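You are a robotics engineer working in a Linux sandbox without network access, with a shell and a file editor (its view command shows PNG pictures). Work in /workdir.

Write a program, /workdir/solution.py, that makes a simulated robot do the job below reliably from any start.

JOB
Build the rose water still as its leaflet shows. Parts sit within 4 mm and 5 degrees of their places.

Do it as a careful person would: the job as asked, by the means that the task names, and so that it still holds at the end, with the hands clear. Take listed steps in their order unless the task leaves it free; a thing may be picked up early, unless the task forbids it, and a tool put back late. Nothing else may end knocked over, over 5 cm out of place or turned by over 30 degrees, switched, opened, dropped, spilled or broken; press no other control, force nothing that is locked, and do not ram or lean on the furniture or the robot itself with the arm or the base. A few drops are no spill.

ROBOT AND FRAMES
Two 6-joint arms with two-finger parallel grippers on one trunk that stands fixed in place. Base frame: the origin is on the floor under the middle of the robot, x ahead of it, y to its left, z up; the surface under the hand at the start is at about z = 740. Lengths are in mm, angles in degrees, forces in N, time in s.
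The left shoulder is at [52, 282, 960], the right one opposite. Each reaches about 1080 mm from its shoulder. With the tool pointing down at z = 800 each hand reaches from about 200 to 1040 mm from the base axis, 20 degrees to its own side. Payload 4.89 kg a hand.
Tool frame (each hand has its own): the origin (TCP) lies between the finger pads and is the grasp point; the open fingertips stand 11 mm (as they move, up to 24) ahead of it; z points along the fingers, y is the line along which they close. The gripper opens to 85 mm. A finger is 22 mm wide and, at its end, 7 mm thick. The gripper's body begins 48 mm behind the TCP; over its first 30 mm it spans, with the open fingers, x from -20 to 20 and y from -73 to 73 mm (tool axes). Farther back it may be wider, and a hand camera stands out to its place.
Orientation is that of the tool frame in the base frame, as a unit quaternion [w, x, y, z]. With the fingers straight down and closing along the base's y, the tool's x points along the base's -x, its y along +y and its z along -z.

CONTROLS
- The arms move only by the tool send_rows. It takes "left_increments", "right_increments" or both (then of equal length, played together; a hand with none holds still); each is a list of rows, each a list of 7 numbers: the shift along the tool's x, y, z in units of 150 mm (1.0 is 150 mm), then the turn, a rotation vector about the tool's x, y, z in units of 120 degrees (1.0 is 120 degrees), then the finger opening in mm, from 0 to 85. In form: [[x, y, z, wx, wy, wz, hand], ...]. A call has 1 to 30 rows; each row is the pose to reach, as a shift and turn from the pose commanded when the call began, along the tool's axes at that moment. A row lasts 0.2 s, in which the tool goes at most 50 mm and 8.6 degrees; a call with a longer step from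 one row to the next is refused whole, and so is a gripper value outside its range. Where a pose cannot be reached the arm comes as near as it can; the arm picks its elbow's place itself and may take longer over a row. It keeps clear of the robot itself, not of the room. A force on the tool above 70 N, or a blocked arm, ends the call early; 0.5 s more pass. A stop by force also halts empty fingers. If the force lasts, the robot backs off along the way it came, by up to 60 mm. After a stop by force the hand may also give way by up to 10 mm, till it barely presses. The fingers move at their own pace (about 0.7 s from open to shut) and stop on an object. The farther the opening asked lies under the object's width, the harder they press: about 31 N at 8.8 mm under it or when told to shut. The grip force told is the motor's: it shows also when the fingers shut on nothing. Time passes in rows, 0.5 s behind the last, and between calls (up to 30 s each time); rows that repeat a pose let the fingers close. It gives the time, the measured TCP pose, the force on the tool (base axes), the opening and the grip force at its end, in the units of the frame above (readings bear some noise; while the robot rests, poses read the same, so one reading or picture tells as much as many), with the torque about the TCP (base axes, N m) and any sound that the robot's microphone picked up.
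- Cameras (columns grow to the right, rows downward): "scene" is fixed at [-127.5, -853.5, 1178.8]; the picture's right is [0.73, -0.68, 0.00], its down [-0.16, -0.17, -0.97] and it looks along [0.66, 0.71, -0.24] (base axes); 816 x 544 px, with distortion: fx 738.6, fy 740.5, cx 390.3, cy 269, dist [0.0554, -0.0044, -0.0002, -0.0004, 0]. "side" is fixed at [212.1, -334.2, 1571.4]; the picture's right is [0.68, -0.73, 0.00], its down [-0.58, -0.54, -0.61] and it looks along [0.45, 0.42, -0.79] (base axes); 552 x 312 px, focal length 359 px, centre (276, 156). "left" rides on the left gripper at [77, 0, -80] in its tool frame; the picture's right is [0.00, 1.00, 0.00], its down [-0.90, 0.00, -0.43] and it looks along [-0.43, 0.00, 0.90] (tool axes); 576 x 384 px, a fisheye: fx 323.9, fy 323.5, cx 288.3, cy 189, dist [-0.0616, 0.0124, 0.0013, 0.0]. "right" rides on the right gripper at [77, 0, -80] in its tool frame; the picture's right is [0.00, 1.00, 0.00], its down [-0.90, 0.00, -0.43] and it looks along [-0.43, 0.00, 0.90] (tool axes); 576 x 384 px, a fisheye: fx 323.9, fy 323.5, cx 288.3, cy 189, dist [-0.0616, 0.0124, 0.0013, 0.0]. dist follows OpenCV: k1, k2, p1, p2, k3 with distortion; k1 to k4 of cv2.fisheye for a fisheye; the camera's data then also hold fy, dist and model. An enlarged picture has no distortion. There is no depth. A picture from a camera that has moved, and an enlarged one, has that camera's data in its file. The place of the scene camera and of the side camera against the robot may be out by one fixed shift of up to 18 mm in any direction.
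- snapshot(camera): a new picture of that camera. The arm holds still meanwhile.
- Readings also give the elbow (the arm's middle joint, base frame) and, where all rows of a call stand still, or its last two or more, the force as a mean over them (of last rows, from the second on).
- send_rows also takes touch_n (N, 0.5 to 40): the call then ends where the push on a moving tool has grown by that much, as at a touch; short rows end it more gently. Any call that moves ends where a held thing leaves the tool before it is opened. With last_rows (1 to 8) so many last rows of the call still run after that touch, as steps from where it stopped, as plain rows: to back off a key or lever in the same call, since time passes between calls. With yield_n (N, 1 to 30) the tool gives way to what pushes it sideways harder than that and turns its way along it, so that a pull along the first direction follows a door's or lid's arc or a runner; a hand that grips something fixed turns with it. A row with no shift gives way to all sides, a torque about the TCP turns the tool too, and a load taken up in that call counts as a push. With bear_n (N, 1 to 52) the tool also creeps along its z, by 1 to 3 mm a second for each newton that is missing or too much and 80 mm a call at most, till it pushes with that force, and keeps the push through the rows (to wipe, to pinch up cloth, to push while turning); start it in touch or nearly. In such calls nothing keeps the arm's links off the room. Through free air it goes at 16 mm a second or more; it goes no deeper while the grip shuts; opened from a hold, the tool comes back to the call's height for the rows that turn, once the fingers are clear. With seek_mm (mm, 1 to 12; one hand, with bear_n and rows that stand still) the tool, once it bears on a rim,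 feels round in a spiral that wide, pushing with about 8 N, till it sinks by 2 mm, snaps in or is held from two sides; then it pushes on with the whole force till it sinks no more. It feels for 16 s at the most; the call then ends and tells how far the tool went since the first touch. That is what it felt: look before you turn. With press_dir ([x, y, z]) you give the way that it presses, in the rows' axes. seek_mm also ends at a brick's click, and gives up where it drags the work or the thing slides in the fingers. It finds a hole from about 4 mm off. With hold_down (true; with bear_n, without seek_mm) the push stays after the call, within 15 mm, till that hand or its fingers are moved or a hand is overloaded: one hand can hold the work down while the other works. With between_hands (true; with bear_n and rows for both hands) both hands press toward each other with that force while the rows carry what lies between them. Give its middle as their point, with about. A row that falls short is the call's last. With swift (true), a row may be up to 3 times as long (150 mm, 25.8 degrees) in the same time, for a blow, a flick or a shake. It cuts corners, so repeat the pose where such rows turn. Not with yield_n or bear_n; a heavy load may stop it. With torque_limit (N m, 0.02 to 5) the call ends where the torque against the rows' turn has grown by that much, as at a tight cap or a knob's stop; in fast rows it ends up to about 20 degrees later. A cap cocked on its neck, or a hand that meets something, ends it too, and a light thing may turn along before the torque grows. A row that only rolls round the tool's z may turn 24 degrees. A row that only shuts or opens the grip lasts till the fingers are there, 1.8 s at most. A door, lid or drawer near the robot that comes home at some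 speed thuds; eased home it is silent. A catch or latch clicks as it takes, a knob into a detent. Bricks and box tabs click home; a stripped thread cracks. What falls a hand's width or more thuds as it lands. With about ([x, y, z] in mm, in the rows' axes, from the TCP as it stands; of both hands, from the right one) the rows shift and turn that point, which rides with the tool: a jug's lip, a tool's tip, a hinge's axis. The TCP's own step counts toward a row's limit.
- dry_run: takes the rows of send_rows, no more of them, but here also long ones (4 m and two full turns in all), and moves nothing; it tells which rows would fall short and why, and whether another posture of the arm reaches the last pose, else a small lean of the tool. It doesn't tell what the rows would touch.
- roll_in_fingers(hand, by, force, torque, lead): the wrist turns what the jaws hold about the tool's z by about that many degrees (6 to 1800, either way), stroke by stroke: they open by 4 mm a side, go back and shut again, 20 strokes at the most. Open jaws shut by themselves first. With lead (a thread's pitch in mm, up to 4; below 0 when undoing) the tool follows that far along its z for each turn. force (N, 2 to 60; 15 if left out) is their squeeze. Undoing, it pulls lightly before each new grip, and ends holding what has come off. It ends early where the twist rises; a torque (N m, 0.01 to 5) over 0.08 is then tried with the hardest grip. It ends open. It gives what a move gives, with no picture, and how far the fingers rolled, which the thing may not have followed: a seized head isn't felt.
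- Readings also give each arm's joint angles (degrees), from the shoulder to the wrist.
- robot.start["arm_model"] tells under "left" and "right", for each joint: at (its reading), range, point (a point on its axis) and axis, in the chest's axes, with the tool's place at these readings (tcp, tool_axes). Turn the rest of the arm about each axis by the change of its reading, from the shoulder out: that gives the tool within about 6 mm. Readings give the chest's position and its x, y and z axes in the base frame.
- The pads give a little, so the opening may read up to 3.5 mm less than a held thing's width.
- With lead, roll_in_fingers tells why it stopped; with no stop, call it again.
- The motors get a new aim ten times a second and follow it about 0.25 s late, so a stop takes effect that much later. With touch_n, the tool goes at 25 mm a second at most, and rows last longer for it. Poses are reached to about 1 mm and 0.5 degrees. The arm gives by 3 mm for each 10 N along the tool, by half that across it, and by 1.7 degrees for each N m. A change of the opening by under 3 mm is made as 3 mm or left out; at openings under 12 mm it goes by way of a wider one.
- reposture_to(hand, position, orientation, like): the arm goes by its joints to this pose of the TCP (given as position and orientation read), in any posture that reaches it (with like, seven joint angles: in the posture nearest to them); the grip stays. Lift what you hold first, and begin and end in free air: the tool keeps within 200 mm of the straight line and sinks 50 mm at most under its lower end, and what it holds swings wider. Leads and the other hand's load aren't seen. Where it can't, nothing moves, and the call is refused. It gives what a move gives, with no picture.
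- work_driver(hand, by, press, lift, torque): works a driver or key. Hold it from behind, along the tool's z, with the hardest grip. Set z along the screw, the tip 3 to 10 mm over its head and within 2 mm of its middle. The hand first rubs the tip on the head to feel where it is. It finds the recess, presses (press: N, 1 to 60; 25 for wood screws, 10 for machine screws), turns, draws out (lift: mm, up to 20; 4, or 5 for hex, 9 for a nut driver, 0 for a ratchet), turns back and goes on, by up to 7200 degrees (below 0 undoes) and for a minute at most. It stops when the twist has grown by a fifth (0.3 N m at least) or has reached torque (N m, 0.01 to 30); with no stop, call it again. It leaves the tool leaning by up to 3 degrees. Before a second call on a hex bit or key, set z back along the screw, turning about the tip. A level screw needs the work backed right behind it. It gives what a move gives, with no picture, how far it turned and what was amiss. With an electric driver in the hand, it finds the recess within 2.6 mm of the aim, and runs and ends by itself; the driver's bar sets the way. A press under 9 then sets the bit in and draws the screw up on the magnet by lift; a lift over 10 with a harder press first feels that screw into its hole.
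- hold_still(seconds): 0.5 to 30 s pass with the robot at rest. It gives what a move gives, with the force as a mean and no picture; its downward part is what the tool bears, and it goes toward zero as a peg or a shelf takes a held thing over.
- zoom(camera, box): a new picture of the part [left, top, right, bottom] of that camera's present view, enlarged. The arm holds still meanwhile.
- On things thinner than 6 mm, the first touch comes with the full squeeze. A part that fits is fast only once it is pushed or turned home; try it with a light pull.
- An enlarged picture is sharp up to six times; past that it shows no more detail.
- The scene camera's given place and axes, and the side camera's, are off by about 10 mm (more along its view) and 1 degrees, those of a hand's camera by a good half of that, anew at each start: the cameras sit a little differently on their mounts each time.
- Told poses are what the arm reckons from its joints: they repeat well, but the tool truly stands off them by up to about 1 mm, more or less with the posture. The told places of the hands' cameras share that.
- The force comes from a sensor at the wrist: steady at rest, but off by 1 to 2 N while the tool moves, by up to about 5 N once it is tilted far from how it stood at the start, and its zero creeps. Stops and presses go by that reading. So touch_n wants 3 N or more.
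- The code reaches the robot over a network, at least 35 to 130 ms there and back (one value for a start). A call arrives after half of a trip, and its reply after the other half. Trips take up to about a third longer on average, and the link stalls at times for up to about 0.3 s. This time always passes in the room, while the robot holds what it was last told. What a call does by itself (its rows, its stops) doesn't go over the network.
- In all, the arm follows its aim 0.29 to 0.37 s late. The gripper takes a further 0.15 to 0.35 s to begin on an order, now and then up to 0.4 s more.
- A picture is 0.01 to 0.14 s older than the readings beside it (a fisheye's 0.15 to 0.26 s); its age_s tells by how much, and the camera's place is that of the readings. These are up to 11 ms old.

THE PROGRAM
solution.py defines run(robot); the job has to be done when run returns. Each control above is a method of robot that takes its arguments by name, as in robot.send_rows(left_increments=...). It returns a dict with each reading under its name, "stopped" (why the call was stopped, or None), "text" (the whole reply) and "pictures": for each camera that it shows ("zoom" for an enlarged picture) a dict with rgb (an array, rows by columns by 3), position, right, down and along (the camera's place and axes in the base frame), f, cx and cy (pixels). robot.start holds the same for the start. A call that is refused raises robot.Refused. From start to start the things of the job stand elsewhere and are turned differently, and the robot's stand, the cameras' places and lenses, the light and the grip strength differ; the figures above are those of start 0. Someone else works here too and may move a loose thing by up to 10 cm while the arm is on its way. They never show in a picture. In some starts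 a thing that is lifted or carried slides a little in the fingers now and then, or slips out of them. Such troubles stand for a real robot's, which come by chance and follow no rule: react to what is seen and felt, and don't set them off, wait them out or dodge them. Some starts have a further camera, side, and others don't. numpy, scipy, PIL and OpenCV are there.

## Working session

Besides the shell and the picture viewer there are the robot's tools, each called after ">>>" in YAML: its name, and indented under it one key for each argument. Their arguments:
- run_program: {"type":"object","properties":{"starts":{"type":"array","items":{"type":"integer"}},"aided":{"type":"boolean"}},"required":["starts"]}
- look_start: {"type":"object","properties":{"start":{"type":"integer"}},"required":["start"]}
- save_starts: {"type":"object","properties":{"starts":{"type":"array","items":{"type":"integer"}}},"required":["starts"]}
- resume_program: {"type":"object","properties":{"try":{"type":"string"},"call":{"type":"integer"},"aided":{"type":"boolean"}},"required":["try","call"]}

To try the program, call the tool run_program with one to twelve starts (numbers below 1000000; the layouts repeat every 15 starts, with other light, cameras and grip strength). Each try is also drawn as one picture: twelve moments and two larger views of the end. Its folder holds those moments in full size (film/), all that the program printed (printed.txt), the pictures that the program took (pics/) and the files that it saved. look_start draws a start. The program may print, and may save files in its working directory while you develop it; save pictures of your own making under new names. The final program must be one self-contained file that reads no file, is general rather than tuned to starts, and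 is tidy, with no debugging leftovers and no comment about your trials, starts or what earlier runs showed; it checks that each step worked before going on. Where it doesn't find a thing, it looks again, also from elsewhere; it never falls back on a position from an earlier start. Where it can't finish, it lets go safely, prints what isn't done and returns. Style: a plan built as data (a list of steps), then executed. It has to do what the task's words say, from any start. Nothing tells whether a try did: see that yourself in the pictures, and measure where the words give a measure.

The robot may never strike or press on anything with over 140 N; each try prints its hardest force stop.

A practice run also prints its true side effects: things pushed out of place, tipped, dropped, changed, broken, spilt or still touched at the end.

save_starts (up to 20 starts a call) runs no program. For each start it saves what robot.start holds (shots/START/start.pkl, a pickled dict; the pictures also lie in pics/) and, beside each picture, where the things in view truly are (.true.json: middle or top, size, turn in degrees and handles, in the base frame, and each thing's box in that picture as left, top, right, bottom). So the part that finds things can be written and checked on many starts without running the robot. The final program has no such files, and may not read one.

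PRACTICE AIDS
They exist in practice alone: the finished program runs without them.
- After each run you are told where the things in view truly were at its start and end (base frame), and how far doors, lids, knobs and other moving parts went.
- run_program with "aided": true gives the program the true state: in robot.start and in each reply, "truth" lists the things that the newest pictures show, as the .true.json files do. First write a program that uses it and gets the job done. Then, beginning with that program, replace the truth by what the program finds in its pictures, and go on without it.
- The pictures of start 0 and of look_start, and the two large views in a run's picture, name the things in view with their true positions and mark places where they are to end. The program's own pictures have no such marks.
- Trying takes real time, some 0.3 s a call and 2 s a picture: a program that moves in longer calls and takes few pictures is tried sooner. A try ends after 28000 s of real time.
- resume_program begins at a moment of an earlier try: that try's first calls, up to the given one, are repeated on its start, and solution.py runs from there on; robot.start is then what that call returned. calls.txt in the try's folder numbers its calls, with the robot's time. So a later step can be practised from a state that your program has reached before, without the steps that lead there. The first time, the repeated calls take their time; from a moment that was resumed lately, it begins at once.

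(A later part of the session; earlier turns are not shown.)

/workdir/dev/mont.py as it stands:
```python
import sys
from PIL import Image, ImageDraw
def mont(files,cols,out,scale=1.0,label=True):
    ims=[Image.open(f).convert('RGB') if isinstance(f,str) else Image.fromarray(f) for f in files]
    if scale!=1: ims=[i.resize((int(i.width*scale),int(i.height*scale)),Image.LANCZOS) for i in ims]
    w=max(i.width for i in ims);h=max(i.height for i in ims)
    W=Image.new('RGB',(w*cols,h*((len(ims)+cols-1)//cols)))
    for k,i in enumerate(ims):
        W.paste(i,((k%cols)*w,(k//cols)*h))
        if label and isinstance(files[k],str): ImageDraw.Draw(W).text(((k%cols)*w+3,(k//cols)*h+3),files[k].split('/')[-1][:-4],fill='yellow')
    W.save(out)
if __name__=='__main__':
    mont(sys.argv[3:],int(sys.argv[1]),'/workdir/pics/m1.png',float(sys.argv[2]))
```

```bash
cd /workdir; grep -vE 'inspect|climb' runs/023_start207/log.txt | awk '/PICK shelf/{f=1} f' | cut -c1-250 | head -130; grep -E 'finds|LOCATED|surveyed' runs/023_start*/log.txt | grep -E '\[ +[0-9]{2,3}\]' | awk -F: '$2 ~ /^\[ +([0-9][0-9]|1[0-5][0-9])\]/' | cut -c1-220
```

```text
[ 716] PICK shelf right cost 1.4 tilt 15 call 289 real 789
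[ 729]    fit229 sight_part  shelf  sup 0.81*/0.81 n148 d[ 0.2 -0.1  0.9] a0.0 err [ 1.  -1.1 -0.4] tilt 0
[ 739]    fit230 sight_part  shelf  sup 0.79*/0.79 n148 d[-0.2  0.1  0.8] a0.0 err [ 0.8 -1.1 -0.5] tilt 0
[ 744]    held width 54.0 force [-1.  -1.1 -1.7]
[ 747]    STOPPED send_rows stopped in row 4 (right hand): the held thing left the tool; the commanded pose is now the call 302
[ 747] >>> Setback: the shelf slipped out of the fingers.
[ 747] LOCATE shelf call 302
[ 784]    finds233 shelf 5 views 0.66@657,-224/179 0.66@657,-224/179 0.66@657,-224/0 0.66@657,-224/179 0.66@657,-224/179 truth [656.0, -224.0, 756.0] 0
[ 799]    LOCATED shelf err [ 0.9 -0.4 -0.2] tilt 0 z 13 true tilt 0
[ 799] PICK shelf right cost 1.4 tilt 15 call 326 real 874
[ 812]    fit264 sight_part  shelf  sup 0.81*/0.81 n148 d[ 0.2 -0.1 -0.1] a0.0 err [ 1.1 -0.4 -0.3] tilt 0
[ 822]    fit265 sight_part  shelf  sup 0.80*/0.80 n148 d[-0.1 -0.1 -0.1] a0.0 err [ 0.9 -0.5 -0.3] tilt 0
[ 826]    held width 54.0 force [-0.4 -1.1 -1.3]
[ 835]    fit266 sight_load  shelf  sup 0.73*/0.73/0.74/0.74 n138 d[ 0.3 -0.  -0.5] a0.2 err [ 1.5 -1.2  0.2] tilt 0
[ 835]    fit267 sight_seats base   sup 0.54*/0.54 n925 d[ 1.3 -1.   1.2] a0.0 err [ 2.1 -0.9  1. ] tilt 0
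[ 842]    lower: 1.0 above, force [-0.2 -1.2  0.1] call 342
[ 849]    fit268 sight_fitted shelf  sup 0.62*/0.63 n138 d[0.5 0.1 0.5] a0.2 err [ 2.2 -1.3 -0.7] tilt 0
[ 849] PICK cup right cost 0.3 tilt 15 call 346 real 925
[ 858]    fit269 sight_part  cup    sup 0.65*/0.66 n173 d[-1.3 -1.1  1.5] a0.0 err [ 1.  -1.3  0.3] tilt 0
[ 867]    fit270 sight_part  cup    sup 0.80*/0.80 n173 d[-0.1 -0.1  1.4] a0.0 err [ 0.9 -1.4  0.2] tilt 0
[ 872]    held width 56.8 force [-0.4 -1.  -1.2]
[ 879]    fit271 sight_load  cup    sup 0.79*/0.80/0.80/0.79 n168 d[0.8 0.2 1.2] a0.3 err [ 1.1 -1.3  0.4] tilt 0
[ 879]    fit272 sight_seats base   sup 0.52*/0.52 n425 d[0.2 0.1 0.7] a0.0 err [ 2.2 -0.9  0.4] tilt 0
[ 879]    fit273 sight_seats shelf  sup 0.53* n104 d[0.2 0.1 0.6] a0.0 err [ 2.  -1.3 -0.6] tilt 0
[ 886]    lower: 1.1 above, force [-1.4 -0.1  0.9] call 362
[ 893]    fit274 sight_fitted cup    sup 0.78*/0.79 n173 d[ 0.4 -0.2  1.2] a0.2 err [ 1.4 -1.4  0.3] tilt 0
[ 893] PICK coil right cost 0.3 tilt 15 call 366 real 976
[ 901]    fit275 sight_part  coil   sup 0.67*/0.66 n107 d[ 0.3 -0.8  1.3] a0.0 err [ 0.9 -1.1  0. ] tilt 0
[ 910]    fit276 sight_part  coil   sup 0.80*/0.81 n104 d[-0.2 -0.4  1.3] a0.0 err [ 0.7 -1.5  0. ] tilt 0
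[ 915]    held width 22.8 force [-0.5 -1.1 -1.4]
[ 923] FORCED DROP coil [867.9  -6.  977.8] tilt 44
[ 925] >>> Setback: the coil slipped out of the fingers.
[ 925] LOCATE coil call 380
[ 971]    finds279 coil 5 views 0.45@805,-27/39 0.44@805,-27/39 0.44@805,-27/39 0.44@805,-27/39 0.43@806,-27/39 truth [806.0, -28.0, 779.0] 39
[ 995]    LOCATED coil err [ 1.4 -1.   0.4] tilt 39 z 7 true tilt 39
[1033] PICK coil right cost 3.5 tilt 47 call 428 real 1102
[1050]    fit315 sight_part  coil   sup 0.75*/0.76 n117 d[ 0.1 -0.2  0.5] a0.9 err [ 1.4 -1.2  0.8] tilt 39
[1059]    fit316 sight_part  coil   sup 0.64*/0.65 n116 d[ 0.1 -0.2  0.1] a0.2 err [ 1.5 -1.4  0.5] tilt 39
[1066]    held width 22.8 force [-2.9 -2.6 -1.4]
[1071]    SHORT right rows 14 [-14.    0.1 -22.5] [ 0.4 -2.  -0. ] at [852.5  18.8 999.4] joints [21.5, 46.4, 0.0, 58.6, 136.9, 93.7, 5.4] model [ 21.3  47.7  59.  136.6  93.2   5.5] call 442 | : 22.8 right_grasp_force: 39.9 right_joint angles: [21.5
[1071] >>> Setback: the right hand was stopped on its way.
[1073]    STOPPED send_rows stopped in row 4 (right hand): the force on the tool passed its limit at 76 N (the reading call 443
[1073] >>> Setback: the right hand was stopped on its way.
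[1079]    SHORT right rows 3 [-3.7 -0.7 -5.7] [ 0.3 -0.7  0. ] at [852.2  17.9 979.7] joints [21.4, 47.4, 0.0, 59.0, 136.9, 93.5, 5.5] model [ 21.3  47.7  59.  136.6  93.2   5.5] call 447 | joint angles: [21.4, 47.4, 0.0, 59.0, 136.9, 93.6, 5.5] righ
[1079] PUT DOWN call 447
[1093]    fit317 sight_load  coil   sup 0.30/0.64*/0.67/0.62 n102 d[ 2.  -1.4  2.5] a4.9 err [ 0.8 -0.6 -0.3] tilt 95
[1099]    lower: -4.8 above, force [ 2.3 -0.7  2.7] call 455
[1106] >>> Setback: the right hand was stopped on its way.
[1106] LOCATE coil call 458
[1116]    LOCATED coil err [ 1.  -1.  -0.1] tilt 90 z 2 true tilt 90
[1116] PICK coil right cost 2.2 tilt 48 call 464 real 1243
[1127]    fit320 sight_part  coil   sup 0.67*/0.68 n123 d[-0.1  0.2 -0. ] a0.1 err [ 0.9 -0.8 -0.2] tilt 90
[1136]    fit321 sight_part  coil   sup 0.68*/0.68 n122 d[-0.3 -0.2 -0.2] a0.0 err [ 0.6 -1.  -0.4] tilt 90
[1141]    held width 22.8 force [ 1.2 -0.8  0.9]
[1155]    SHORT right rows 17 [-3.4 -0.  -3.2] [-0.1 -0.6 -0. ] at [847.2  17.3 978.3] joints [21.7, 45.5, 0.0, 70.1, 158.3, 94.5, 4.8] model [ 21.7  45.7  70.1 157.9  94.5   5. ] call 479 | joint angles: [21.7, 45.5, 0.0, 70.1, 158.3, 94.5, 4.9] rig
[1155] PUT DOWN call 479
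[1169]    fit322 sight_load  coil   sup 0.38/0.64*/0.65/0.65 n100 d[ 3.7 -2.5 -0.3] a1.4 err [ 1.1 -0.3 -0.6] tilt 91
[1174]    lower: -4.5 above, force [ 1.6 -0.7  1.9] call 487
[1180] >>> Setback: the right hand was stopped on its way.
[1180] LOCATE coil call 489
[1190]    LOCATED coil err [ 0.9 -0.3 -0.2] tilt 90 z 1 true tilt 90
[1190] PICK coil right cost 4.0 tilt 67 call 495 real 1331
[1201]    fit326 sight_part  coil   sup 0.77*/0.77 n114 d[-0.  -0.4  0.2] a0.1 err [ 0.9 -0.6  0. ] tilt 90
[1208]    fit327 sight_part  coil   sup 0.73*/0.74 n112 d[-0.1  0.1  0.3] a0.1 err [ 0.7 -0.5  0.2] tilt 90
[1212]    held width 22.8 force [ 2.1 -1.   1.7]
[1227]    SHORT right rows 18 [-3.1  0.5 -5.8] [-0.3 -0.9  0.3] at [853.   21.2 982.1] joints [22.9, 51.5, 0.0, 47.0, 120.4, 98.6, 21.4] model [ 22.9  52.   46.6 119.6  98.6  21.3] call 510 | oint angles: [22.9, 51.5, 0.0, 47.0, 120.4, 98.6, 21.4] ri
[1227] PUT DOWN call 510
[1241]    fit328 sight_load  coil   sup 0.31/0.71*/0.71/0.70 n96 d[ 2.9 -1.3 -1.1] a1.2 err [ 0.9 -0.4 -0.5] tilt 89
[1246]    lower: -4.8 above, force [ 3.1 -1.3  3.3] call 518
[1251] >>> Setback: the right hand was stopped on its way.
[1251] LOCATE coil call 520
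[1262]    LOCATED coil err [ 1.5 -0.1  0.2] tilt 90 z 2 true tilt 90
[1262] PICK coil right cost 3.7 tilt 68 call 526 real 1417
[1273]    fit332 sight_part  coil   sup 0.75*/0.75 n113 d[ 0.1 -0.3  0.2] a0.2 err [ 1.7 -0.4  0.4] tilt 90
[1280]    fit333 sight_part  coil   sup 0.75*/0.75 n112 d[-0.5  0.  -0. ] a0.0 err [ 1.2 -0.4  0.2] tilt 90
[1284]    held width 22.8 force [ 2.  -1.1  1.6]
[1298]    SHORT right rows 18 [-3.3  0.8 -6.3] [ 0.  -0.6  0.2] at [853.9  21.5 981.2] joints [22.9, 52.3, 0.0, 45.3, 118.6, 98.7, 21.5] model [ 22.8  52.4  45.8 118.6  98.4  21.3] call 541 | oint angles: [22.9, 52.3, 0.0, 45.3, 118.6, 98.7, 21.5] ri
[1298] PUT DOWN call 541
[1312]    fit334 sight_load  coil   sup 0.63/0.69*/0.69/0.69 n96 d[ 1.6 -1.   0.3] a1.8 err [ 0.9 -0.6 -0.7] tilt 92
[1317]    lower: -4.6 above, force [ 2.6 -1.4  3.5] call 549
[1324] >>> Setback: the right hand was stopped on its way.
[1324] LOCATE coil call 552
[1335]    LOCATED coil err [ 1.7 -0.6  0.1] tilt 90 z 2 true tilt 90
[1335] PICK coil right cost 3.7 tilt 67 call 558 real 1504
[1346]    fit337 sight_part  coil   sup 0.76*/0.76 n113 d[-0.  -0.4  0.2] a0.2 err [ 1.7 -1.   0.3] tilt 90
[1353]    fit338 sight_part  coil   sup 0.77*/0.76 n112 d[-0.2  0.2  0.1] a0.1 err [ 1.4 -0.8  0.2] tilt 90
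[1357]    held width 22.8 force [ 2.2 -1.   1.8]
[1372]    SHORT right rows 18 [-3.4  0.1 -6.8] [-0.2 -0.9  0.1] at [853.9  22.5 982.1] joints [24.5, 54.6, 0.0, 40.3, 113.5, 104.4, 37.1] model [ 24.4  55.   40.3 113.  104.1  37.2] call 574 | int angles: [24.5, 54.6, 0.0, 40.3, 113.5, 104.4, 37.1] r
[1372] PUT DOWN call 574
[1387]    fit339 sight_load  coil   sup 0.66*/0.69/0.68/0.68 n94 d[ 1.3 -0.8  0.6] a1.4 err [ 0.6 -1.  -1.2] tilt 91
[1392]    lower: -5.0 above, force [ 2.8 -1.3  2.8] call 582
[1398] >>> Setback: the right hand was stopped on its way.
[1398] LOCATE coil call 584
[1409]    LOCATED coil err [ 1.5 -1.3  0.4] tilt 90 z 2 true tilt 90
[1409] PICK coil right cost 2.0 tilt 38 call 591 real 1590
[1420]    fit342 sight_part  coil   sup 0.66*/0.68 n127 d[ 0.2  0.1 -0.5] a0.2 err [ 1.7 -1.2 -0. ] tilt 90
[1429]    fit343 sight_part  coil   sup 0.64*/0.64 n116 d[-0.3 -0.1 -0.5] a0.0 err [ 1.4 -1.3 -0.1] tilt 90
[1434]    held width 22.8 force [ 1.8 -0.7  2.1]
[1445]    fit344 sight_load  coil   sup 0.66/0.71*/0.71/0.72 n103 d[ 0.6 -0.1 -0.7] a1.5 err [ 1.4 -1.4  0.5] tilt 2
[1445]    fit345 sight_seats base   sup 0.10/0.26* n450 d[ 2.9 -3.1  1.2] a0.9 err [-1.9 -2.   1. ] tilt 0
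[1445] LOCATE base call 606
[1450]    STOPPED send_rows stopped in row 18 (right hand): the held thing left the tool; the commanded pose is now th call 607
[1476]    finds346 base 4 views 0.18@856,86/0 0.06@856,88/0 0.04@865,39/0 0.04@877,-26/0 0.03@847,129/0 truth [856.0, 87.0, 798.0] 0
[1529]    finds384 base 10 views 0.18@856,86/0 0.06@856,88/0 0.04@863,48/0 0.04@866,85/0 0.03@846,135/0 truth [856.0, 87.0, 798.0] 0
[1582]    finds422 base 16 views 0.18@856,86/0 0.06@856,88/0 0.04@863,48/0 0.03@852,81/0 0.03@849,121/0 truth [856.0, 87.0, 798.0] 0
[1647]    finds461 base 21 views 0.17@856,86/0 0.05@854,92/0 0.04@863,70/0 0.03@846,134/0 0.03@819,81/0 truth [856.0, 87.0, 798.0] 0
[1706]    finds499 base 21 views 0.22@856,86/0 0.07@858,73/0 0.05@850,117/0 0.04@878,-25/0 0.03@849,79/0 truth [856.0, 87.0, 798.0] 0
[1726] >>> Setback: the base is nowhere to be seen.
[1726] LOCATE coil call 715
[1783]    finds540 coil 5 views 0.46@635,-369/89 0.45@635,-368/89 0.45@635,-369/89 0.45@635,-369/89 0.45@635,-368/89 truth [634.0, -367.0, 760.0] 90
[1796]    LOCATED coil err [ 0.3 -1.2 -0.3] tilt 90 z 1 true tilt 90
[1796] PICK coil right cost 3.4 tilt 55 call 741 real 1929
[1812]    fit573 sight_part  coil   sup 0.72*/0.72 n119 d[ 0.1 -0.2  0.2] a0.1 err [ 0.4 -1.4 -0. ] tilt 90
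[1820]    fit574 sight_part  coil   sup 0.70*/0.69 n120 d[-0.3  0.  -0. ] a0.0 err [ 0.1 -1.4 -0.3] tilt 90
[1824]    held width 22.8 force [ 0.5 -1.3 -0.2]
[1837]    SHORT right rows 16 [-4.9  0.  -4.7] [-0.3 -0.7  0.2] at [850.5  18.2 980.9] joints [21.4, 46.2, 0.0, 64.1, 145.9, 93.5, 5.5] model [ 21.5  46.4  64.1 145.4  93.7   5.3] call 757 | joint angles: [21.4, 46.2, 0.0, 64.1, 145.9, 93.5, 5.5] rig
[1837] PUT DOWN call 757
[1849]    STOPPED send_rows stopped in row 10 (right hand): the held thing left the tool; the commanded pose is now th call 761
[1849] >>> Setback: the coil slipped out of the fingers.
[1849] LOCATE coil call 761
[1886]    finds577 coil 5 views 0.69@554,98/179 0.68@554,98/179 0.68@554,98/179 0.66@554,98/179 0.61@555,98/179 truth [554.0, 99.0, 782.0] 180
[1910]    LOCATED coil err [-0.1  0.3 -0.1] tilt 180 z 1 true tilt 180
[1910] PICK coil left cost 2.2 tilt 49 call 788 real 2045
[1935]    fit613 sight_part  coil   sup 0.59*/0.60 n73 d[0.2 0.1 0.3] a0.0 err [0.1 0.4 0.2] tilt 180
[1944]    fit614 sight_part  coil   sup 0.68*/0.68 n96 d[ 0.2 -0.1  0.3] a0.0 err [0.3 0.3 0.1] tilt 180
[1949]    held width 39.5 force [-1.2 -0.5 -0.7]
[1949] PUT DOWN call 798
[1956]    fit615 sight_load  coil   sup 0.63/0.70*/0.71/0.71 n93 d[-1.2  0.9  0.1] a1.0 err [-1.5  0.5  0.6] tilt 91
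[1962]    lower: -3.5 above, force [-1.9 -0.9  0.8] call 803
[1968] LOCATE coil call 805
runs/023_start100/log.txt:[  80]    finds001 flask 14 views 0.22@995,140/0 0.20@1078,213/0 0.16@1079,738/0 0.15@1052,686/0 0.13@1051,83/0 truth [1000.0, 141.0, 767.0] 0
runs/023_start100/log.txt:[  80]    finds002 flask 14 views 0.22@995,140/0 0.16@1079,738/0 0.15@1052,686/0 0.12@811,543/0 0.11@803,606/0 truth [1000.0, 141.0, 767.0] 0
runs/023_start100/log.txt:[ 123]    LOCATED flask err [-0.1  0.5  0.7] tilt 0 z 1 true tilt 0
runs/023_start100/log.txt:[ 123] surveyed: table 739.5 missing [] clutter 7072 /workdir/runs/023_start100
runs/023_start102/log.txt:[  80]    finds001 thermometer 14 views 0.28@808,-279/70 0.19@774,711/71 0.19@766,730/71 0.12@834,-277/71 0.09@797,-255/71 truth [808.0, -280.0, 750.0] 71
runs/023_start102/log.txt:[  80]    finds002 thermometer 14 views 0.28@808,-279/70 0.24@778,735/70 0.19@774,711/71 0.19@766,730/71 0.15@746,713/71 truth [808.0, -280.0, 750.0] 71
runs/023_start115/log.txt:[  82]    finds001 flask 14 views 0.26@997,142/0 0.20@1079,214/0 0.17@1084,731/0 0.16@1055,688/0 0.15@1052,87/0 truth [1000.0, 142.0, 767.0] 0
runs/023_start115/log.txt:[  82]    finds002 flask 14 views 0.26@997,142/0 0.17@1084,731/0 0.16@1055,688/0 0.14@811,543/0 0.09@802,601/0 truth [1000.0, 142.0, 767.0] 0
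runs/023_start115/log.txt:[ 125]    LOCATED flask err [-0.2 -0.4  1. ] tilt 0 z 1 true tilt 0
runs/023_start115/log.txt:[ 125] surveyed: table 739.7 missing [] clutter 6363 /workdir/runs/023_start115
runs/023_start119/log.txt:[  82]    finds001 flask 14 views 0.27@617,-23/0 0.18@1092,150/0 0.17@1081,725/0 0.14@811,542/0 0.14@1060,25/0 truth [617.0, -25.0, 767.0] 0
runs/023_start119/log.txt:[  82]    finds002 flask 14 views 0.27@617,-23/0 0.17@1053,688/0 0.17@1081,725/0 0.14@811,542/0 0.11@801,601/0 truth [617.0, -25.0, 767.0] 0
runs/023_start119/log.txt:[ 119]    LOCATED flask err [-1.2  0.5  1.3] tilt 0 z 1 true tilt 0
runs/023_start119/log.txt:[ 119] surveyed: table 739.7 missing [] clutter 6704 /workdir/runs/023_start119
runs/023_start120/log.txt:[  84]    finds001 flask 14 views 0.28@902,134/0 0.16@979,277/0 0.15@713,641/0 0.11@698,705/0 0.10@949,158/0 truth [903.0, 134.0, 767.0] 0
runs/023_start120/log.txt:[  84]    finds002 flask 14 views 0.28@902,134/0 0.15@713,641/0 0.11@698,705/0 0.09@1064,730/0 0.08@705,674/0 truth [903.0, 134.0, 767.0] 0
runs/023_start120/log.txt:[ 132]    LOCATED flask err [-0.7 -0.2  0.2] tilt 0 z 1 true tilt 0
runs/023_start120/log.txt:[ 132] surveyed: table 738.7 missing [] clutter 9108 /workdir/runs/023_start120
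runs/023_start207/log.txt:[  84]    finds001 thermometer 14 views 0.27@809,-280/70 0.22@1024,132/70 0.21@751,706/70 0.21@764,707/71 0.18@773,712/71 truth [808.0, -280.0, 750.0] 71
runs/023_start207/log.txt:[  84]    finds002 thermometer 14 views 0.27@809,-280/70 0.23@764,734/70 0.21@751,706/70 0.21@764,707/71 0.18@773,712/71 truth [808.0, -280.0, 750.0] 71
runs/023_start207/log.txt:[ 121]    LOCATED thermometer err [ 1.2 -1.6  1. ] tilt 71 z 2 true tilt 71
runs/023_start207/log.txt:[ 121] surveyed: table 738.8 missing [] clutter 8949 /workdir/runs/023_start207
```

View /workdir/runs/023_start207/film.png

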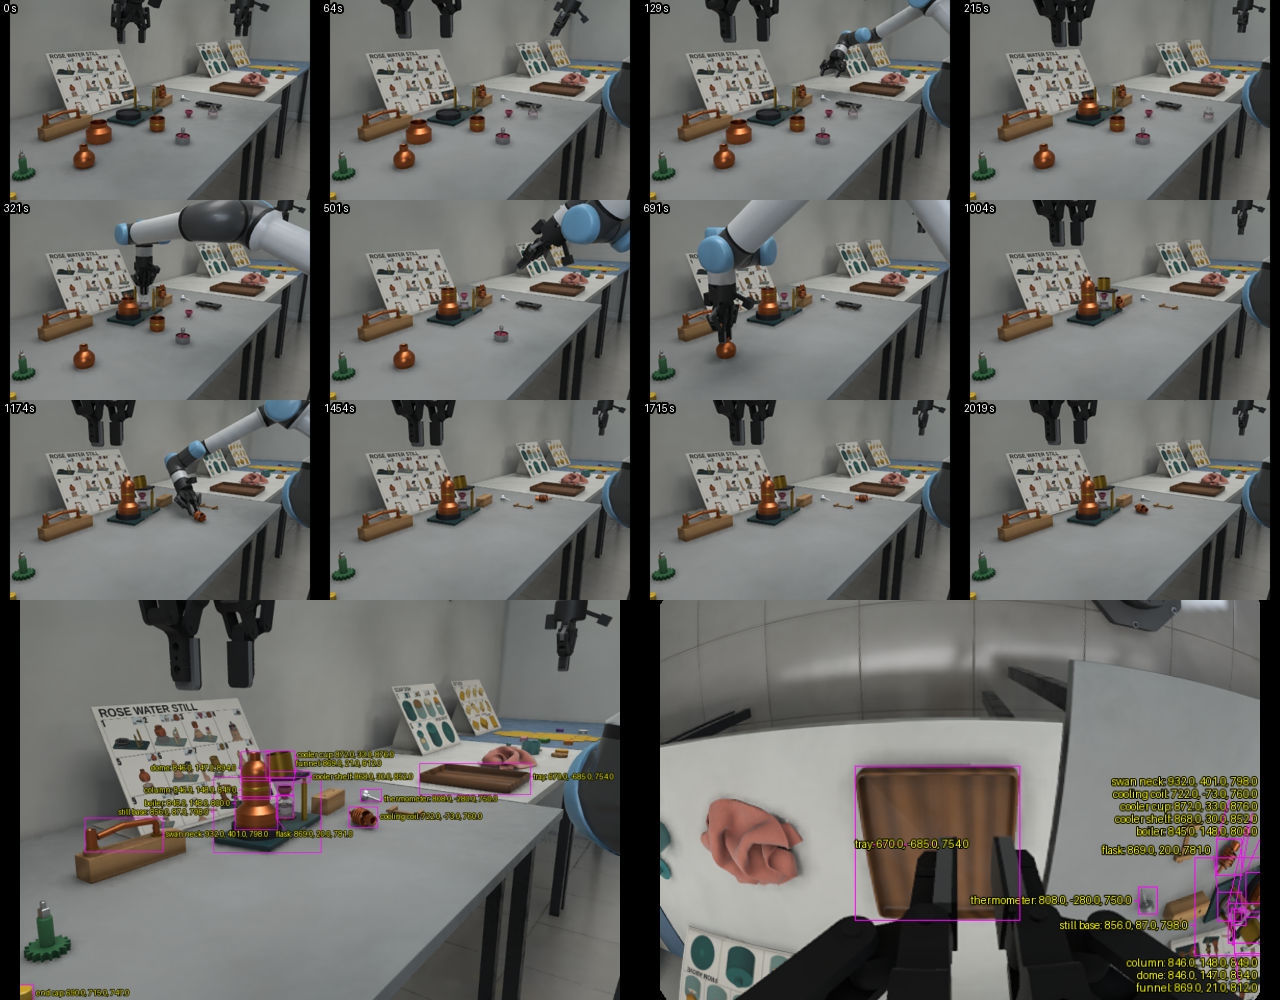

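```bash
cd /workdir; awk '/^\[ 995\]/{f=1} /^\[1093\]/{f=0} f' runs/023_start207/log.txt | grep -v 'inspect     coil' | cut -c1-230; sed -n '436,450p' runs/023_start207/calls.txt | cut -c1-420; ls runs/023_start207/ | grep -E 'fit(28|3[01])' | tr '\n' ' '; cat src/c_arm.py
```

```text
[ 995]    fit307 climb       coil   sup 0.60*/0.61 n218 d[-0.   0.2 -0.1] a0.5 err [ 1.3 -0.7  0.3] tilt 39
[ 995]    fit308 climb       coil   sup 0.60*/0.60 n217 d[-0.   0.2 -0.1] a0.4 err [ 1.3 -0.7  0.2] tilt 39
[ 995]    fit309 climb       coil   sup 0.59*/0.59 n218 d[-0.1  0.3 -0.1] a0.6 err [ 1.3 -0.6  0.3] tilt 39
[ 995]    fit310 climb       coil   sup 0.58*/0.59 n217 d[-0.   0.3 -0.1] a0.5 err [ 1.3 -0.7  0.3] tilt 39
[ 995]    LOCATED coil err [ 1.4 -1.   0.4] tilt 39 z 7 true tilt 39
[1020]    fit311 inspect     dome   sup 0.66*/0.66 n311 d[-0.7  1.4  1.2] a0.0 err [ 0.2 -0.4 -0. ] tilt 0
[1020]    fit312 climb       dome   sup 0.67*/0.67 n311 d[-0.  -0.1  0. ] a0.2 err [ 0.2 -0.4  0. ] tilt 0
[1033]    fit313 inspect     cup    sup 0.79*/0.79 n348 d[-1.3  1.   1.1] a0.0 err [-0.3 -0.3  0.1] tilt 0
[1033]    fit314 climb       cup    sup 0.79*/0.79 n348 d[0. 0. 0.] a0.0 err [-0.3 -0.3  0.1] tilt 0
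[1033] PICK coil right cost 3.5 tilt 47 call 428 real 1102
[1050]    fit315 sight_part  coil   sup 0.75*/0.76 n117 d[ 0.1 -0.2  0.5] a0.9 err [ 1.4 -1.2  0.8] tilt 39
[1059]    fit316 sight_part  coil   sup 0.64*/0.65 n116 d[ 0.1 -0.2  0.1] a0.2 err [ 1.5 -1.4  0.5] tilt 39
[1066]    held width 22.8 force [-2.9 -2.6 -1.4]
[1071]    SHORT right rows 14 [-14.    0.1 -22.5] [ 0.4 -2.  -0. ] at [852.5  18.8 999.4] joints [21.5, 46.4, 0.0, 58.6, 136.9, 93.7, 5.4] model [ 21.3  47.7  59.  136.6  93.2   5.5] call 442 | : 22.8 right_grasp_force: 39.9 right
[1071] >>> Setback: the right hand was stopped on its way.
[1073]    STOPPED send_rows stopped in row 4 (right hand): the force on the tool passed its limit at 76 N (the reading call 443
[1073] >>> Setback: the right hand was stopped on its way.
[1079]    SHORT right rows 3 [-3.7 -0.7 -5.7] [ 0.3 -0.7  0. ] at [852.2  17.9 979.7] joints [21.4, 47.4, 0.0, 59.0, 136.9, 93.5, 5.5] model [ 21.3  47.7  59.  136.6  93.2   5.5] call 447 | joint angles: [21.4, 47.4, 0.0, 59.0, 13
[1079] PUT DOWN call 447
436 1058.2 s send_rows
437 1059.4 s hold_still
438 1059.5 s zoom
439 1061.7 s send_rows
440 1065.5 s send_rows
441 1069.9 s send_rows
442 1071.1 s hold_still
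443 1072.9 s send_rows
444 1075.0 s send_rows
445 1076.2 s hold_still
446 1077.9 s send_rows
447 1079.1 s hold_still
448 1084.4 s send_rows
449 1085.7 s hold_still
450 1087.5 s send_rows
fit280_coil.jpg fit281_coil.jpg fit282_coil.jpg fit283_coil.jpg fit284_coil.jpg fit285_coil.jpg fit286_coil.jpg fit287_coil.jpg fit288_coil.jpg fit289_coil.jpg fit300_coil.jpg fit301_coil.jpg fit302_coil.jpg fit303_coil.jpg fit304_coil.jpg fit305_coil.jpg fit306_coil.jpg fit307_coil.jpg fit308_coil.jpg fit309_coil.jpg fit310_coil.jpg fit311_dome.jpg fit312_dome.jpg fit313_cup.jpg fit314_cup.jpg fit315_coil.jpg fit316_coil.jpg fit317_coil.jpg fit318_coil.jpg fit319_coil.jpg 
class Arm:
    """Drives one arm and keeps track of its commanded pose."""

    FAST, STEADY, SLOW = (44.0, 8.0), (28.0, 6.0), (10.0, 2.5)

    def __init__(self, robot, hand):
        self.robot, self.hand = robot, hand
        self.linkage = Linkage(robot.start, hand)
        self.reading = robot.start
        self.aim = self.tool
        self.opening = 85.0
        self.mount = np.eye(4)
        self.load = None

    @property
    def tool(self):
        w, x, y, z = self.reading[self.hand + "_orientation"]
        return pose(self.reading[self.hand + "_position"], Rotation.from_quat([x, y, z, w]).as_matrix())

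    @property
    def width(self):
        return float(np.clip(self.reading[self.hand + "_width"], 0, 85))

    @property
    def force(self):
        return np.array(self.reading[self.hand + "_contact_force"], float)

    def play(self, tools, rest, **options):
        """Plays the poses as the rows of one call and tells whether it ran to its end."""
        steps = inverse(self.aim) @ tools
        rows = np.column_stack([steps[:, :3, 3] / 150, turn_vector(steps[:, :3, :3]) / 120,
                                np.full(len(steps), self.opening)]).tolist()
        self.reading = self.robot.send_rows(**{self.hand + "_increments": rows + rows[-1:] * rest}, **options)
        self.aim = self.tool if self.reading["stopped"] else tools[-1]
        return not self.reading["stopped"]

    def send(self, tools):
        """Plays the poses in free air, makes up a small miss, and tells whether the hand got to the last of them."""
        goal = tools[-1]
        for _ in range(2):
            if not self.play(tools, 2):
                return False
            if not self.is_at(goal, 1.2, 0.7):
                self.rest()
            if self.is_at(goal, 2.0, 1.0) or not self.is_at(goal, 15.0, 5.0):
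                break
            tools = sweep(self.aim, goal, 5.0, 2.0)
        return self.is_at(goal, 3.5, 1.5)

    def rest(self):
        self.reading = self.robot.hold_still(seconds=0.6)
        self.aim = self.tool

    def is_at(self, tool, distance, angle):
        return alike(tool, self.tool, distance, angle)

    def follow(self, tools, pace):
        """Goes along closely spaced poses, starting and ending gently."""
        tools = np.concatenate([self.aim[None], tools])
        steps = inverse(tools[:-1]) @ tools[1:]
        cost = np.maximum(np.linalg.norm(steps[:, :3, 3], axis=1) / pace[0],
                          np.linalg.norm(turn_vector(steps[:, :3, :3]), axis=1) / pace[1])
        done = np.concatenate([[0], np.cumsum(cost + 1e-6)])
        calls = int(np.ceil(done[-1] / 22))
        for call in range(calls):
            speeds = next(s for s in map(self.ramp, itertools.count(1)) if s.sum() >= done[-1] / calls)
            at = np.interp((call + np.cumsum(speeds) / speeds.sum()) * done[-1] / calls, done, np.arange(len(done)))
            index = np.minimum(at.astype(int), len(steps) - 1)
            share = (at - index)[:, None]
            part = pose(share * steps[index, :3, 3], turn(share * turn_vector(steps[index, :3, :3])))
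            if not self.send(tools[index] @ part):
                return False
        return True

    @staticmethod
    def ramp(count):
        rows = np.arange(count)
        return np.minimum(0.3 * (1 + np.minimum(rows, rows[::-1])), 1)

    def glide(self, tool, pace=STEADY):
        return self.follow(sweep(self.aim, tool), pace)

    def feel(self, tool, step=4.0, force=4.0, start=None):
        """Goes straight to a pose but stops at a touch; tells whether it got there."""
        tools = sweep(self.aim if start is None else start, tool, step, 2.0)
        return all(self.play(tools[i:i + 28], 1, touch_n=force) for i in range(0, len(tools), 28))

    def press(self, height, force):
        """Pushes straight down, ever harder, till the TCP is at a height or the force is reached, and lets off."""
        idle = self.force
        while self.tool[2, 3] > height and (self.force - idle)[2] < force and self.tool[2, 3] - self.aim[2, 3] < force:
            give = np.clip(0.12 * (self.force - idle), -1, 1)
            if not self.play(shifted(self.aim, (give[0], give[1], -2.0))[None], 1):
                break
        self.let_off()

    def seek(self, force, reach):
        """Feels round for a hole while it pushes straight down."""
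        self.play(self.aim[None], 2, bear_n=force, seek_mm=reach, press_dir=(-self.aim[2, :3]).tolist())
        self.rest()

    def let_off(self):
        """Takes the aim back to where the hand stands."""
        lead = self.tool[:3, 3] - self.aim[:3, 3]
        if np.linalg.norm(lead) > 1:
            self.play(sweep(self.aim, shifted(self.aim, lead), 6.0), 1)

    def set_opening(self, opening):
        opening = float(np.clip(opening, 0, 85))
        if opening != self.opening:
            self.opening = opening
            self.play(self.aim[None], 3)
```

```bash
cd /workdir; R=runs/023_start207; rm -f pics/m1.png; python3 dev/mont.py 3 0.55 $R/fit280_*.jpg $R/fit312_*.jpg $R/fit314_*.jpg $R/fit315_*.jpg $R/fit316_*.jpg $R/fit344_*.jpg $R/fit345_*.jpg
```

```text
(no output)
```

View /workdir/pics/m1.png

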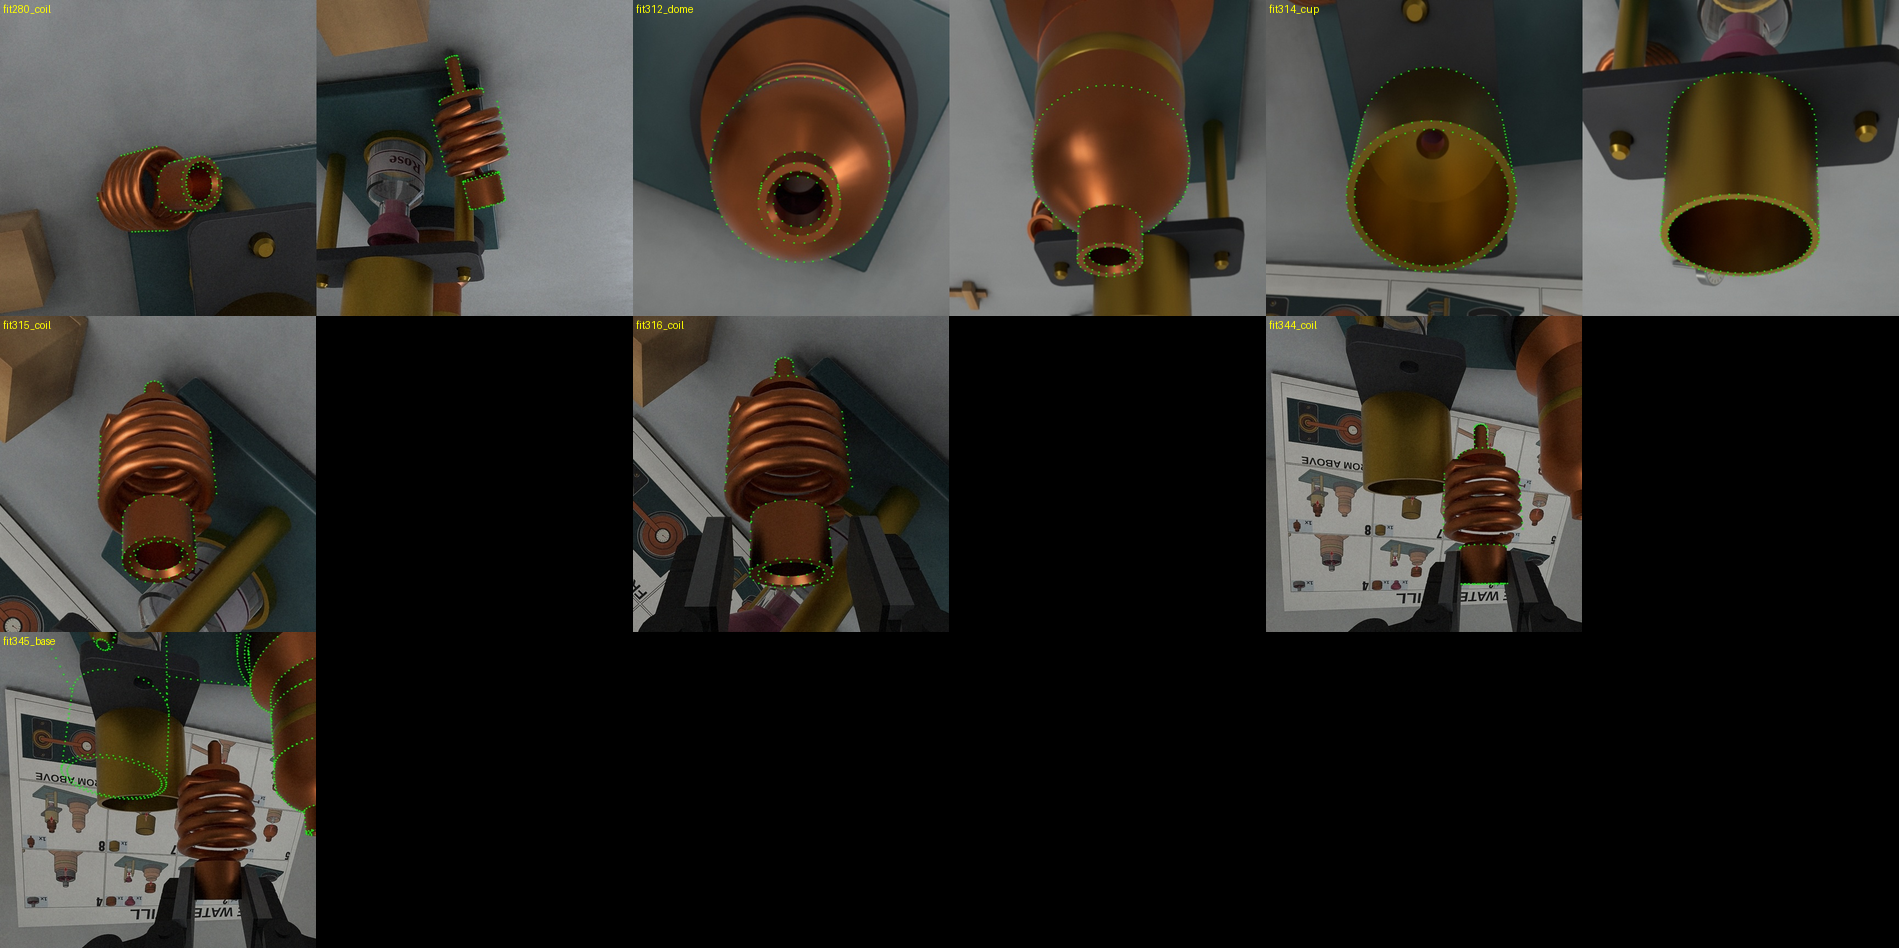

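```bash
cd /workdir; cat src/e_kit.py; sed -n 1,131p src/b_kin.py | grep -n -A28 'def hand_balls\|WRIST_BALLS =' | head -80
```

```text
# ---------------------------------------------------------------------------------------------------- the kit

BURNER, RING = pose((-62, 0, 0)), pose((68, 0, 0))
RISER, OUTLET = pose((-65, 0, 0)), pose((65, 0, 0))
SHELF_FACES = np.eye(4), pose(8 * UP, turn([0, 180, 0]))
PLATE_TOP = 14
PLATE = Slab("teal", (-125, -65, 2), (125, 65, PLATE_TOP), rounding=3.0)


def socket(height):
    """The profile of a neck that takes an end of the swan neck."""
    return [(11.4, height), (9.1, height), (7.3, height - 2), (7.3, height - 15, SOFT), (0, height - 15)]


def mouth(height):
    """The profile of the wide mouth of the boiler and of the column."""
    return [(28.4, height), (27.5, height, SOFT), (25.8, height - 2)]


def foot(radius, height=0):
    return [(radius - 1, height, SOFT), (radius, height + 1, SOFT)]


def leaflet_solids():
    face = pose((0, -97, 0), turn([60.3, 0, 0]))
    lines = [((u - 1.2, 13, 0), (u + 1.2, 274, 0.1)) for u in range(-200, 201, 100)]
    lines += [((-200, v - 1.2, 0), (200, v + 1.2, 0.1)) for v in (13, 100, 187, 274)]
    return [Slab("paper", (-210, 4, -3), (210, 305, 0), face),
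            Slab("paper", (-210, 0, -3), (210, 270, 0), pose((0, 96, 0), turn([99.5, 0, 0])), edged=False),
            Slab("paper", (107, 29, 0), (195, 76, 0.1), face, rounding=2.0),
            *[Slab("paper", low, high, face, rounding=2.0) for low, high in lines]]


SHAPES = {
    "base": Shape([
        PLATE,
        Lathe("dark", [(52, 14), (52, 36), (46.3, 36), (43.4, 33), (43.4, 28.3), (0, 28.3)], BURNER),
        Lathe("brass", [(26, 14), (25.2, 14), (25.3, 20), (22.4, 20), (20.6, 18), (20.6, 14), (20, 14)], RING),
        *[Lathe("brass", [(6.5, 14), (6.5, 100), (4, 100, SOFT), (4, 114, SOFT), (2.5, 116), (0, 116)], post)
          for post in pose([(68, -48, 0), (68, 48, 0)])]]),
    "boiler": Shape([Lathe("copper", [(0, 0), (41.5, 0, SOFT), (42.8, 1.5, SOFT), (42.8, 35.8), (28.4, 50), *mouth(65),
                                      (25.8, 50, SOFT), (40, 36, SOFT), (40, 3, SOFT), (0, 3)])]),
    "column": Shape([Lathe("copper", [(19.5, 0), *foot(25.2), (25.2, 8, SOFT), (28.4, 8), *mouth(48), (25.8, 14),
                                      (19.5, 14), (19.5, 0)])]),
    "dome": Shape([Lathe("copper", [(0, 0), *foot(25.2), (25.2, 8, SOFT), (28.4, 8, SOFT), (29.1, 17, SOFT),
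                                    (28.3, 26, SOFT), (24.5, 31.5, SOFT), (19, 38, SOFT), (11.4, 43), *socket(58)])]),
    "basket": Shape([Lathe("mesh", [(0, 0), *foot(24.6), (24.6, 24), (22.8, 24), (22.8, 16)]),
                     Lathe("pink", [(22.8, 16), (0, 16)]),
                     Lathe("mesh", [(2.4, 16), (2.4, 37, SOFT), (7, 37, SOFT), (7, 49, SOFT), (6, 50), (0, 50)])]),
    "flask": Shape([Lathe("glass", [(0, 0), (20, 0, SOFT), (20, 12.5), (20, 28.3), (19.9, 36), (18.1, 36),
                                    (10.5, 45, SOFT), (10.4, 55), (8, 55), (8, 45)])]),
    "funnel": Shape([Lathe("pink", [(4.3, 0), *foot(7.1), (7.1, 12, SOFT), (11, 12, SOFT), (11.2, 14, SOFT), (17, 22),
                                    (17, 30), (14.8, 30), (14.8, 22), (4.3, 13.5, SOFT), (4.3, 0)])]),
    "shelf": Shape([Slab("dark", (-27, -60, 0), (27, 60, 8), rounding=8.0),
                    *[hoop("dark", radius, 8, face @ pose((0, y, 0)))
                      for radius, y in ((18.6, 0), (4.6, -48), (4.6, 48)) for face in SHELF_FACES]]),
    "cup": Shape([Lathe("brass", [(0, 0), *foot(18), (18, 6, SOFT), *foot(28.4, 6), (28.4, 56), (25.7, 56),
                                  (25.7, 10, SOFT), (0, 10)])]),
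    "coil": Shape([Lathe("copper", [(0, 0), (3.5, 0, SOFT), (3.5, 20, SOFT), (13, 20, SOFT), (13, 23)]),
                   Lathe("copper", [(19.5, 27), (19.5, 60)]), Lathe("copper", [(19, 61), (14, 61)]),
                   Lathe("copper", [(0, 67), (11.4, 67), *socket(84)])]),
    "neck": Shape([
        Lathe("copper", [(0, -11), (6.8, -11, SOFT), (6.8, 0)], RISER),
        Lathe("brass", [(6.8, 0), (10.4, 0), (10.4, 5), (9, 5)], RISER),
        Lathe("copper", [(9, 5), (9, 35), (5, 35), (3, 33), (3, 10, SOFT), (0, 10)], RISER),
        Lathe("copper", [(0, -19), (6.8, -19, SOFT), (6.8, -8)], OUTLET),
        Lathe("brass", [(6.8, -8), (10.4, -8), (10.4, -3), (5.5, -3)], OUTLET),
        *pipe("copper", 5.6, [(-56, 19.7), (-1.5, 28.3), (62, 22), (65, 17), (65, -3)])]),
    "thermometer": Shape([
        Lathe("steel", [(0, 0), (1, 0, SOFT), (2.5, 2, SOFT), (2.5, 36, SOFT), (6, 36), (6, 40, SOFT), (15, 40, SOFT),
                        (16, 41), (16, 51), (15, 52, SOFT), (14, 52), (0, 52)])], spacing=2.0),
    "neck block": Shape([Slab("wood", (-100, -22, 0), (100, 22, 42), rounding=2.0),
                         Lathe("wood", [(15, 42), (15, 50), (0, 50)], pose((-80, 0, 0)))]),
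    "coil block": Shape([Slab("wood", (-55, -22, 0), (55, 22, 42), rounding=2.0)]),
    "shelf rest": Shape([Slab("wood", (-22, -50, 0), (22, 50, 12), edged=False)]),
    "leaflet": Shape(leaflet_solids(), spacing=8.0),
}

ROUND = spin(np.arange(0, 360, 15))
SYMMETRY = dict.fromkeys(["boiler", "column", "dome", "basket", "flask", "funnel", "cup", "coil", "thermometer"], ROUND)
SYMMETRY["shelf"] = np.array([face @ spin(yaw) for face in SHELF_FACES for yaw in (0, 180)])
SYMMETRY["neck"] = np.eye(4)[None]

Rest = namedtuple("Rest", "frame yaws")


def resting(name, tilt=0, step=360, span=(0, 360), lift=0):
    """A way for a thing to rest on the table, tilted about its x axis, and the turns in which to look for it."""
    tilted = pose(rotation=turn([tilt, 0, 0]))
    lowest = carry(tilted, SHAPES[name].points)[:, 2].min() if tilt else 0
    return Rest(shifted(tilted, (lift - lowest) * UP), np.arange(*span, step))


# How the things are laid out, and how else a part may come to lie.
LAID_OUT = {name: resting(name) for name in ("boiler", "column", "dome", "basket", "flask", "funnel", "cup")}
LAID_OUT.update({
    "base": resting("base", step=10),
    "leaflet": resting("leaflet", step=5, span=(-135, -44)),
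    "neck": resting("neck", step=10, lift=50),
    "coil": resting("coil", lift=22),
    "shelf": resting("shelf", step=10, span=(0, 180), lift=12),
    "thermometer": resting("thermometer", 71, step=20)})
FALLEN = {name: [resting(name, tilt, step=360 if tilt == 180 else 20) for tilt in tilts] for name, tilts in {
    "boiler": [90, 116], "column": [90, 180], "dome": [90, 117], "basket": [90, 125], "flask": [90, 117],
    "funnel": [90, 66, 180], "cup": [90, 180], "coil": [90], "neck": [90, -90], "thermometer": [90, 180]}.items()}
FALLEN["shelf"] = [resting("shelf", step=10, span=(0, 180))]

# What some parts are laid out on: the stand, where the part sits on it, and how the stand may be turned under it.
STANDS = {"neck": ("neck block", (-15, 0, 50), [0]), "shelf": ("shelf rest", (0, 0, 12), [0]),
          "coil": ("coil block", (-28, 0, 22), range(0, 360, 15))}

Grip = namedtuple("Grip", "tool width cost")
LEANS = 0, 15, -15, 30, -30, 45, -45, 60, -60, 75, -75, 90
PAD_DEPTH = 7.0


def grips(width, low, leans=LEANS, site=np.eye(4), cost=0.0):
    """Grips across the z axis of a site on a part, leaning about the closing line, with the pads' ends at a height."""
    found = []
    for lean in leans:
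        rise = low + 5 + (PAD_DEPTH - 5) * np.cos(np.radians(lean)) + 6 * abs(np.sin(np.radians(lean)))
        tool = site @ pose(rise * UP, turn([0, 180 - lean, 0])) @ pose((PAD_DEPTH - fingertip(width)) * UP)
        found.append(Grip(tool, width, cost + abs(lean) / 100))
    return found


def foot_grips(width, low, height):
    """Grips from the side of a part's foot, for a part of this height that has fallen."""
    return grips(width, low, (45, -45, 60, -60, 75, -75), pose(height * UP, turn([180, 0, 0])))


def end_grips(length):
    """Grips on both ends of a part that lies too close to something to be taken by its sides."""
    return [grips(length, -PAD_DEPTH, [0], pose(length / 2 * UP, turn([about, 0, 0])), 3)[0] for about in (90, -90)]


def pipe_grips(x, z, slope, about, leans, cost):
    """Grips from all round on a spot of the swan neck's pipe. Those from the side may be shallow."""
    ways = [(roll, -10) for roll in range(-90, 91, 15)] + [(roll, -4.5) for roll in (-90, -75, 75, 90)]
    return [grip for roll, low in ways for grip in
            grips(11.4, low, leans, pose((x, 0, z), turn([0, -slope, 0]) @ turn([roll, 0, 0])) @ spin(about),
                  cost + abs(roll) / 60 + (low + 10) / 8)]


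GRIPS = {
    "boiler": grips(56.8, 51.5) + end_grips(65),
    "column": grips(56.8, 26) + foot_grips(56.8, 20, 48) + end_grips(48),
    "dome": grips(22.8, 44.5) + grips(58.0, 10, cost=3) + foot_grips(58.0, 32, 58),
    "basket": grips(14.0, 37.5) + grips(49.2, 3, cost=3) + foot_grips(49.2, 27, 50),
    "flask": grips(20.8, 45.5) + grips(40.0, 14, cost=3) + foot_grips(40.0, 24, 55) + end_grips(55),
    "funnel": grips(34.0, 17) + foot_grips(14.2, 20, 30) + foot_grips(34.0, 0, 30),
    "shelf": [grip for low, y, cost in [(-4, 0, 0), (2.5, 0, 1), (2.5, 30, 4), (2.5, -30, 4)]
              for grip in grips(54.0, low, LEANS[:9], pose((0, y, 0)) @ spin(90), cost)],
    "cup": grips(56.8, 32) + foot_grips(56.8, 28, 56) + end_grips(56),
    "coil": grips(22.8, 68.5) + grips(39.0, 35, cost=3) + foot_grips(39.0, 30, 84),
    "neck": (pipe_grips(-5, 27.5, 0, 0, LEANS[:5], 0) + pipe_grips(-5, 27.5, 0, 180, LEANS[:5], 0) +
             pipe_grips(-28, 24.1, 9, 0, (20, 35), 1) + pipe_grips(30, 25.2, -5.7, 180, (20, 35), 1)),
    "thermometer": (grips(32.0, 36, (40, 50, 60, 70)) + grips(32.0, 36, (-40, -55, -70, 80, 90), cost=2) +
                    foot_grips(32.0, 2.5, 52) + grips(5.0, 11, (70, -70, 90, -90), cost=4)),
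}

# The leaflet's steps. The part goes so deep into its seats; then, in each joint, a point of the part lies on a point
# of a thing that is already in place.
Joint = namedtuple("Joint", "point seat seat_point")
Step = namedtuple("Step", "part depth joints")
PLAN = [
    Step("boiler", 8, [Joint((0, 0, 0), "base", (-62, 0, 28))]),
    Step("flask", 6, [Joint((0, 0, 0), "base", (68, 0, 14))]),
    Step("column", 8, [Joint((0, 0, 8), "boiler", (0, 0, 65))]),
    Step("funnel", 12, [Joint((0, 0, 12), "flask", (0, 0, 55))]),
    Step("basket", 37, [Joint((0, 0, 0), "column", (0, 0, 11))]),
    Step("dome", 8, [Joint((0, 0, 8), "column", (0, 0, 48))]),
    Step("shelf", 16, [Joint((0, -48, 0), "base", (68, -48, 100)), Joint((0, 48, 0), "base", (68, 48, 100))]),
    Step("cup", 6, [Joint((0, 0, 6.7), "shelf", (0, 0, 8))]),
    Step("coil", 20, [Joint((0, 0, 20.3), "cup", (0, 0, 10))]),
    Step("neck", 11, [Joint((-65, 0, 0), "dome", (0, 0, 58)), Joint((65, 0, -8), "coil", (0, 0, 84))]),
    Step("thermometer", 34, [Joint((0, 0, 34), "neck", (-65, 0, 35))]),
]
```

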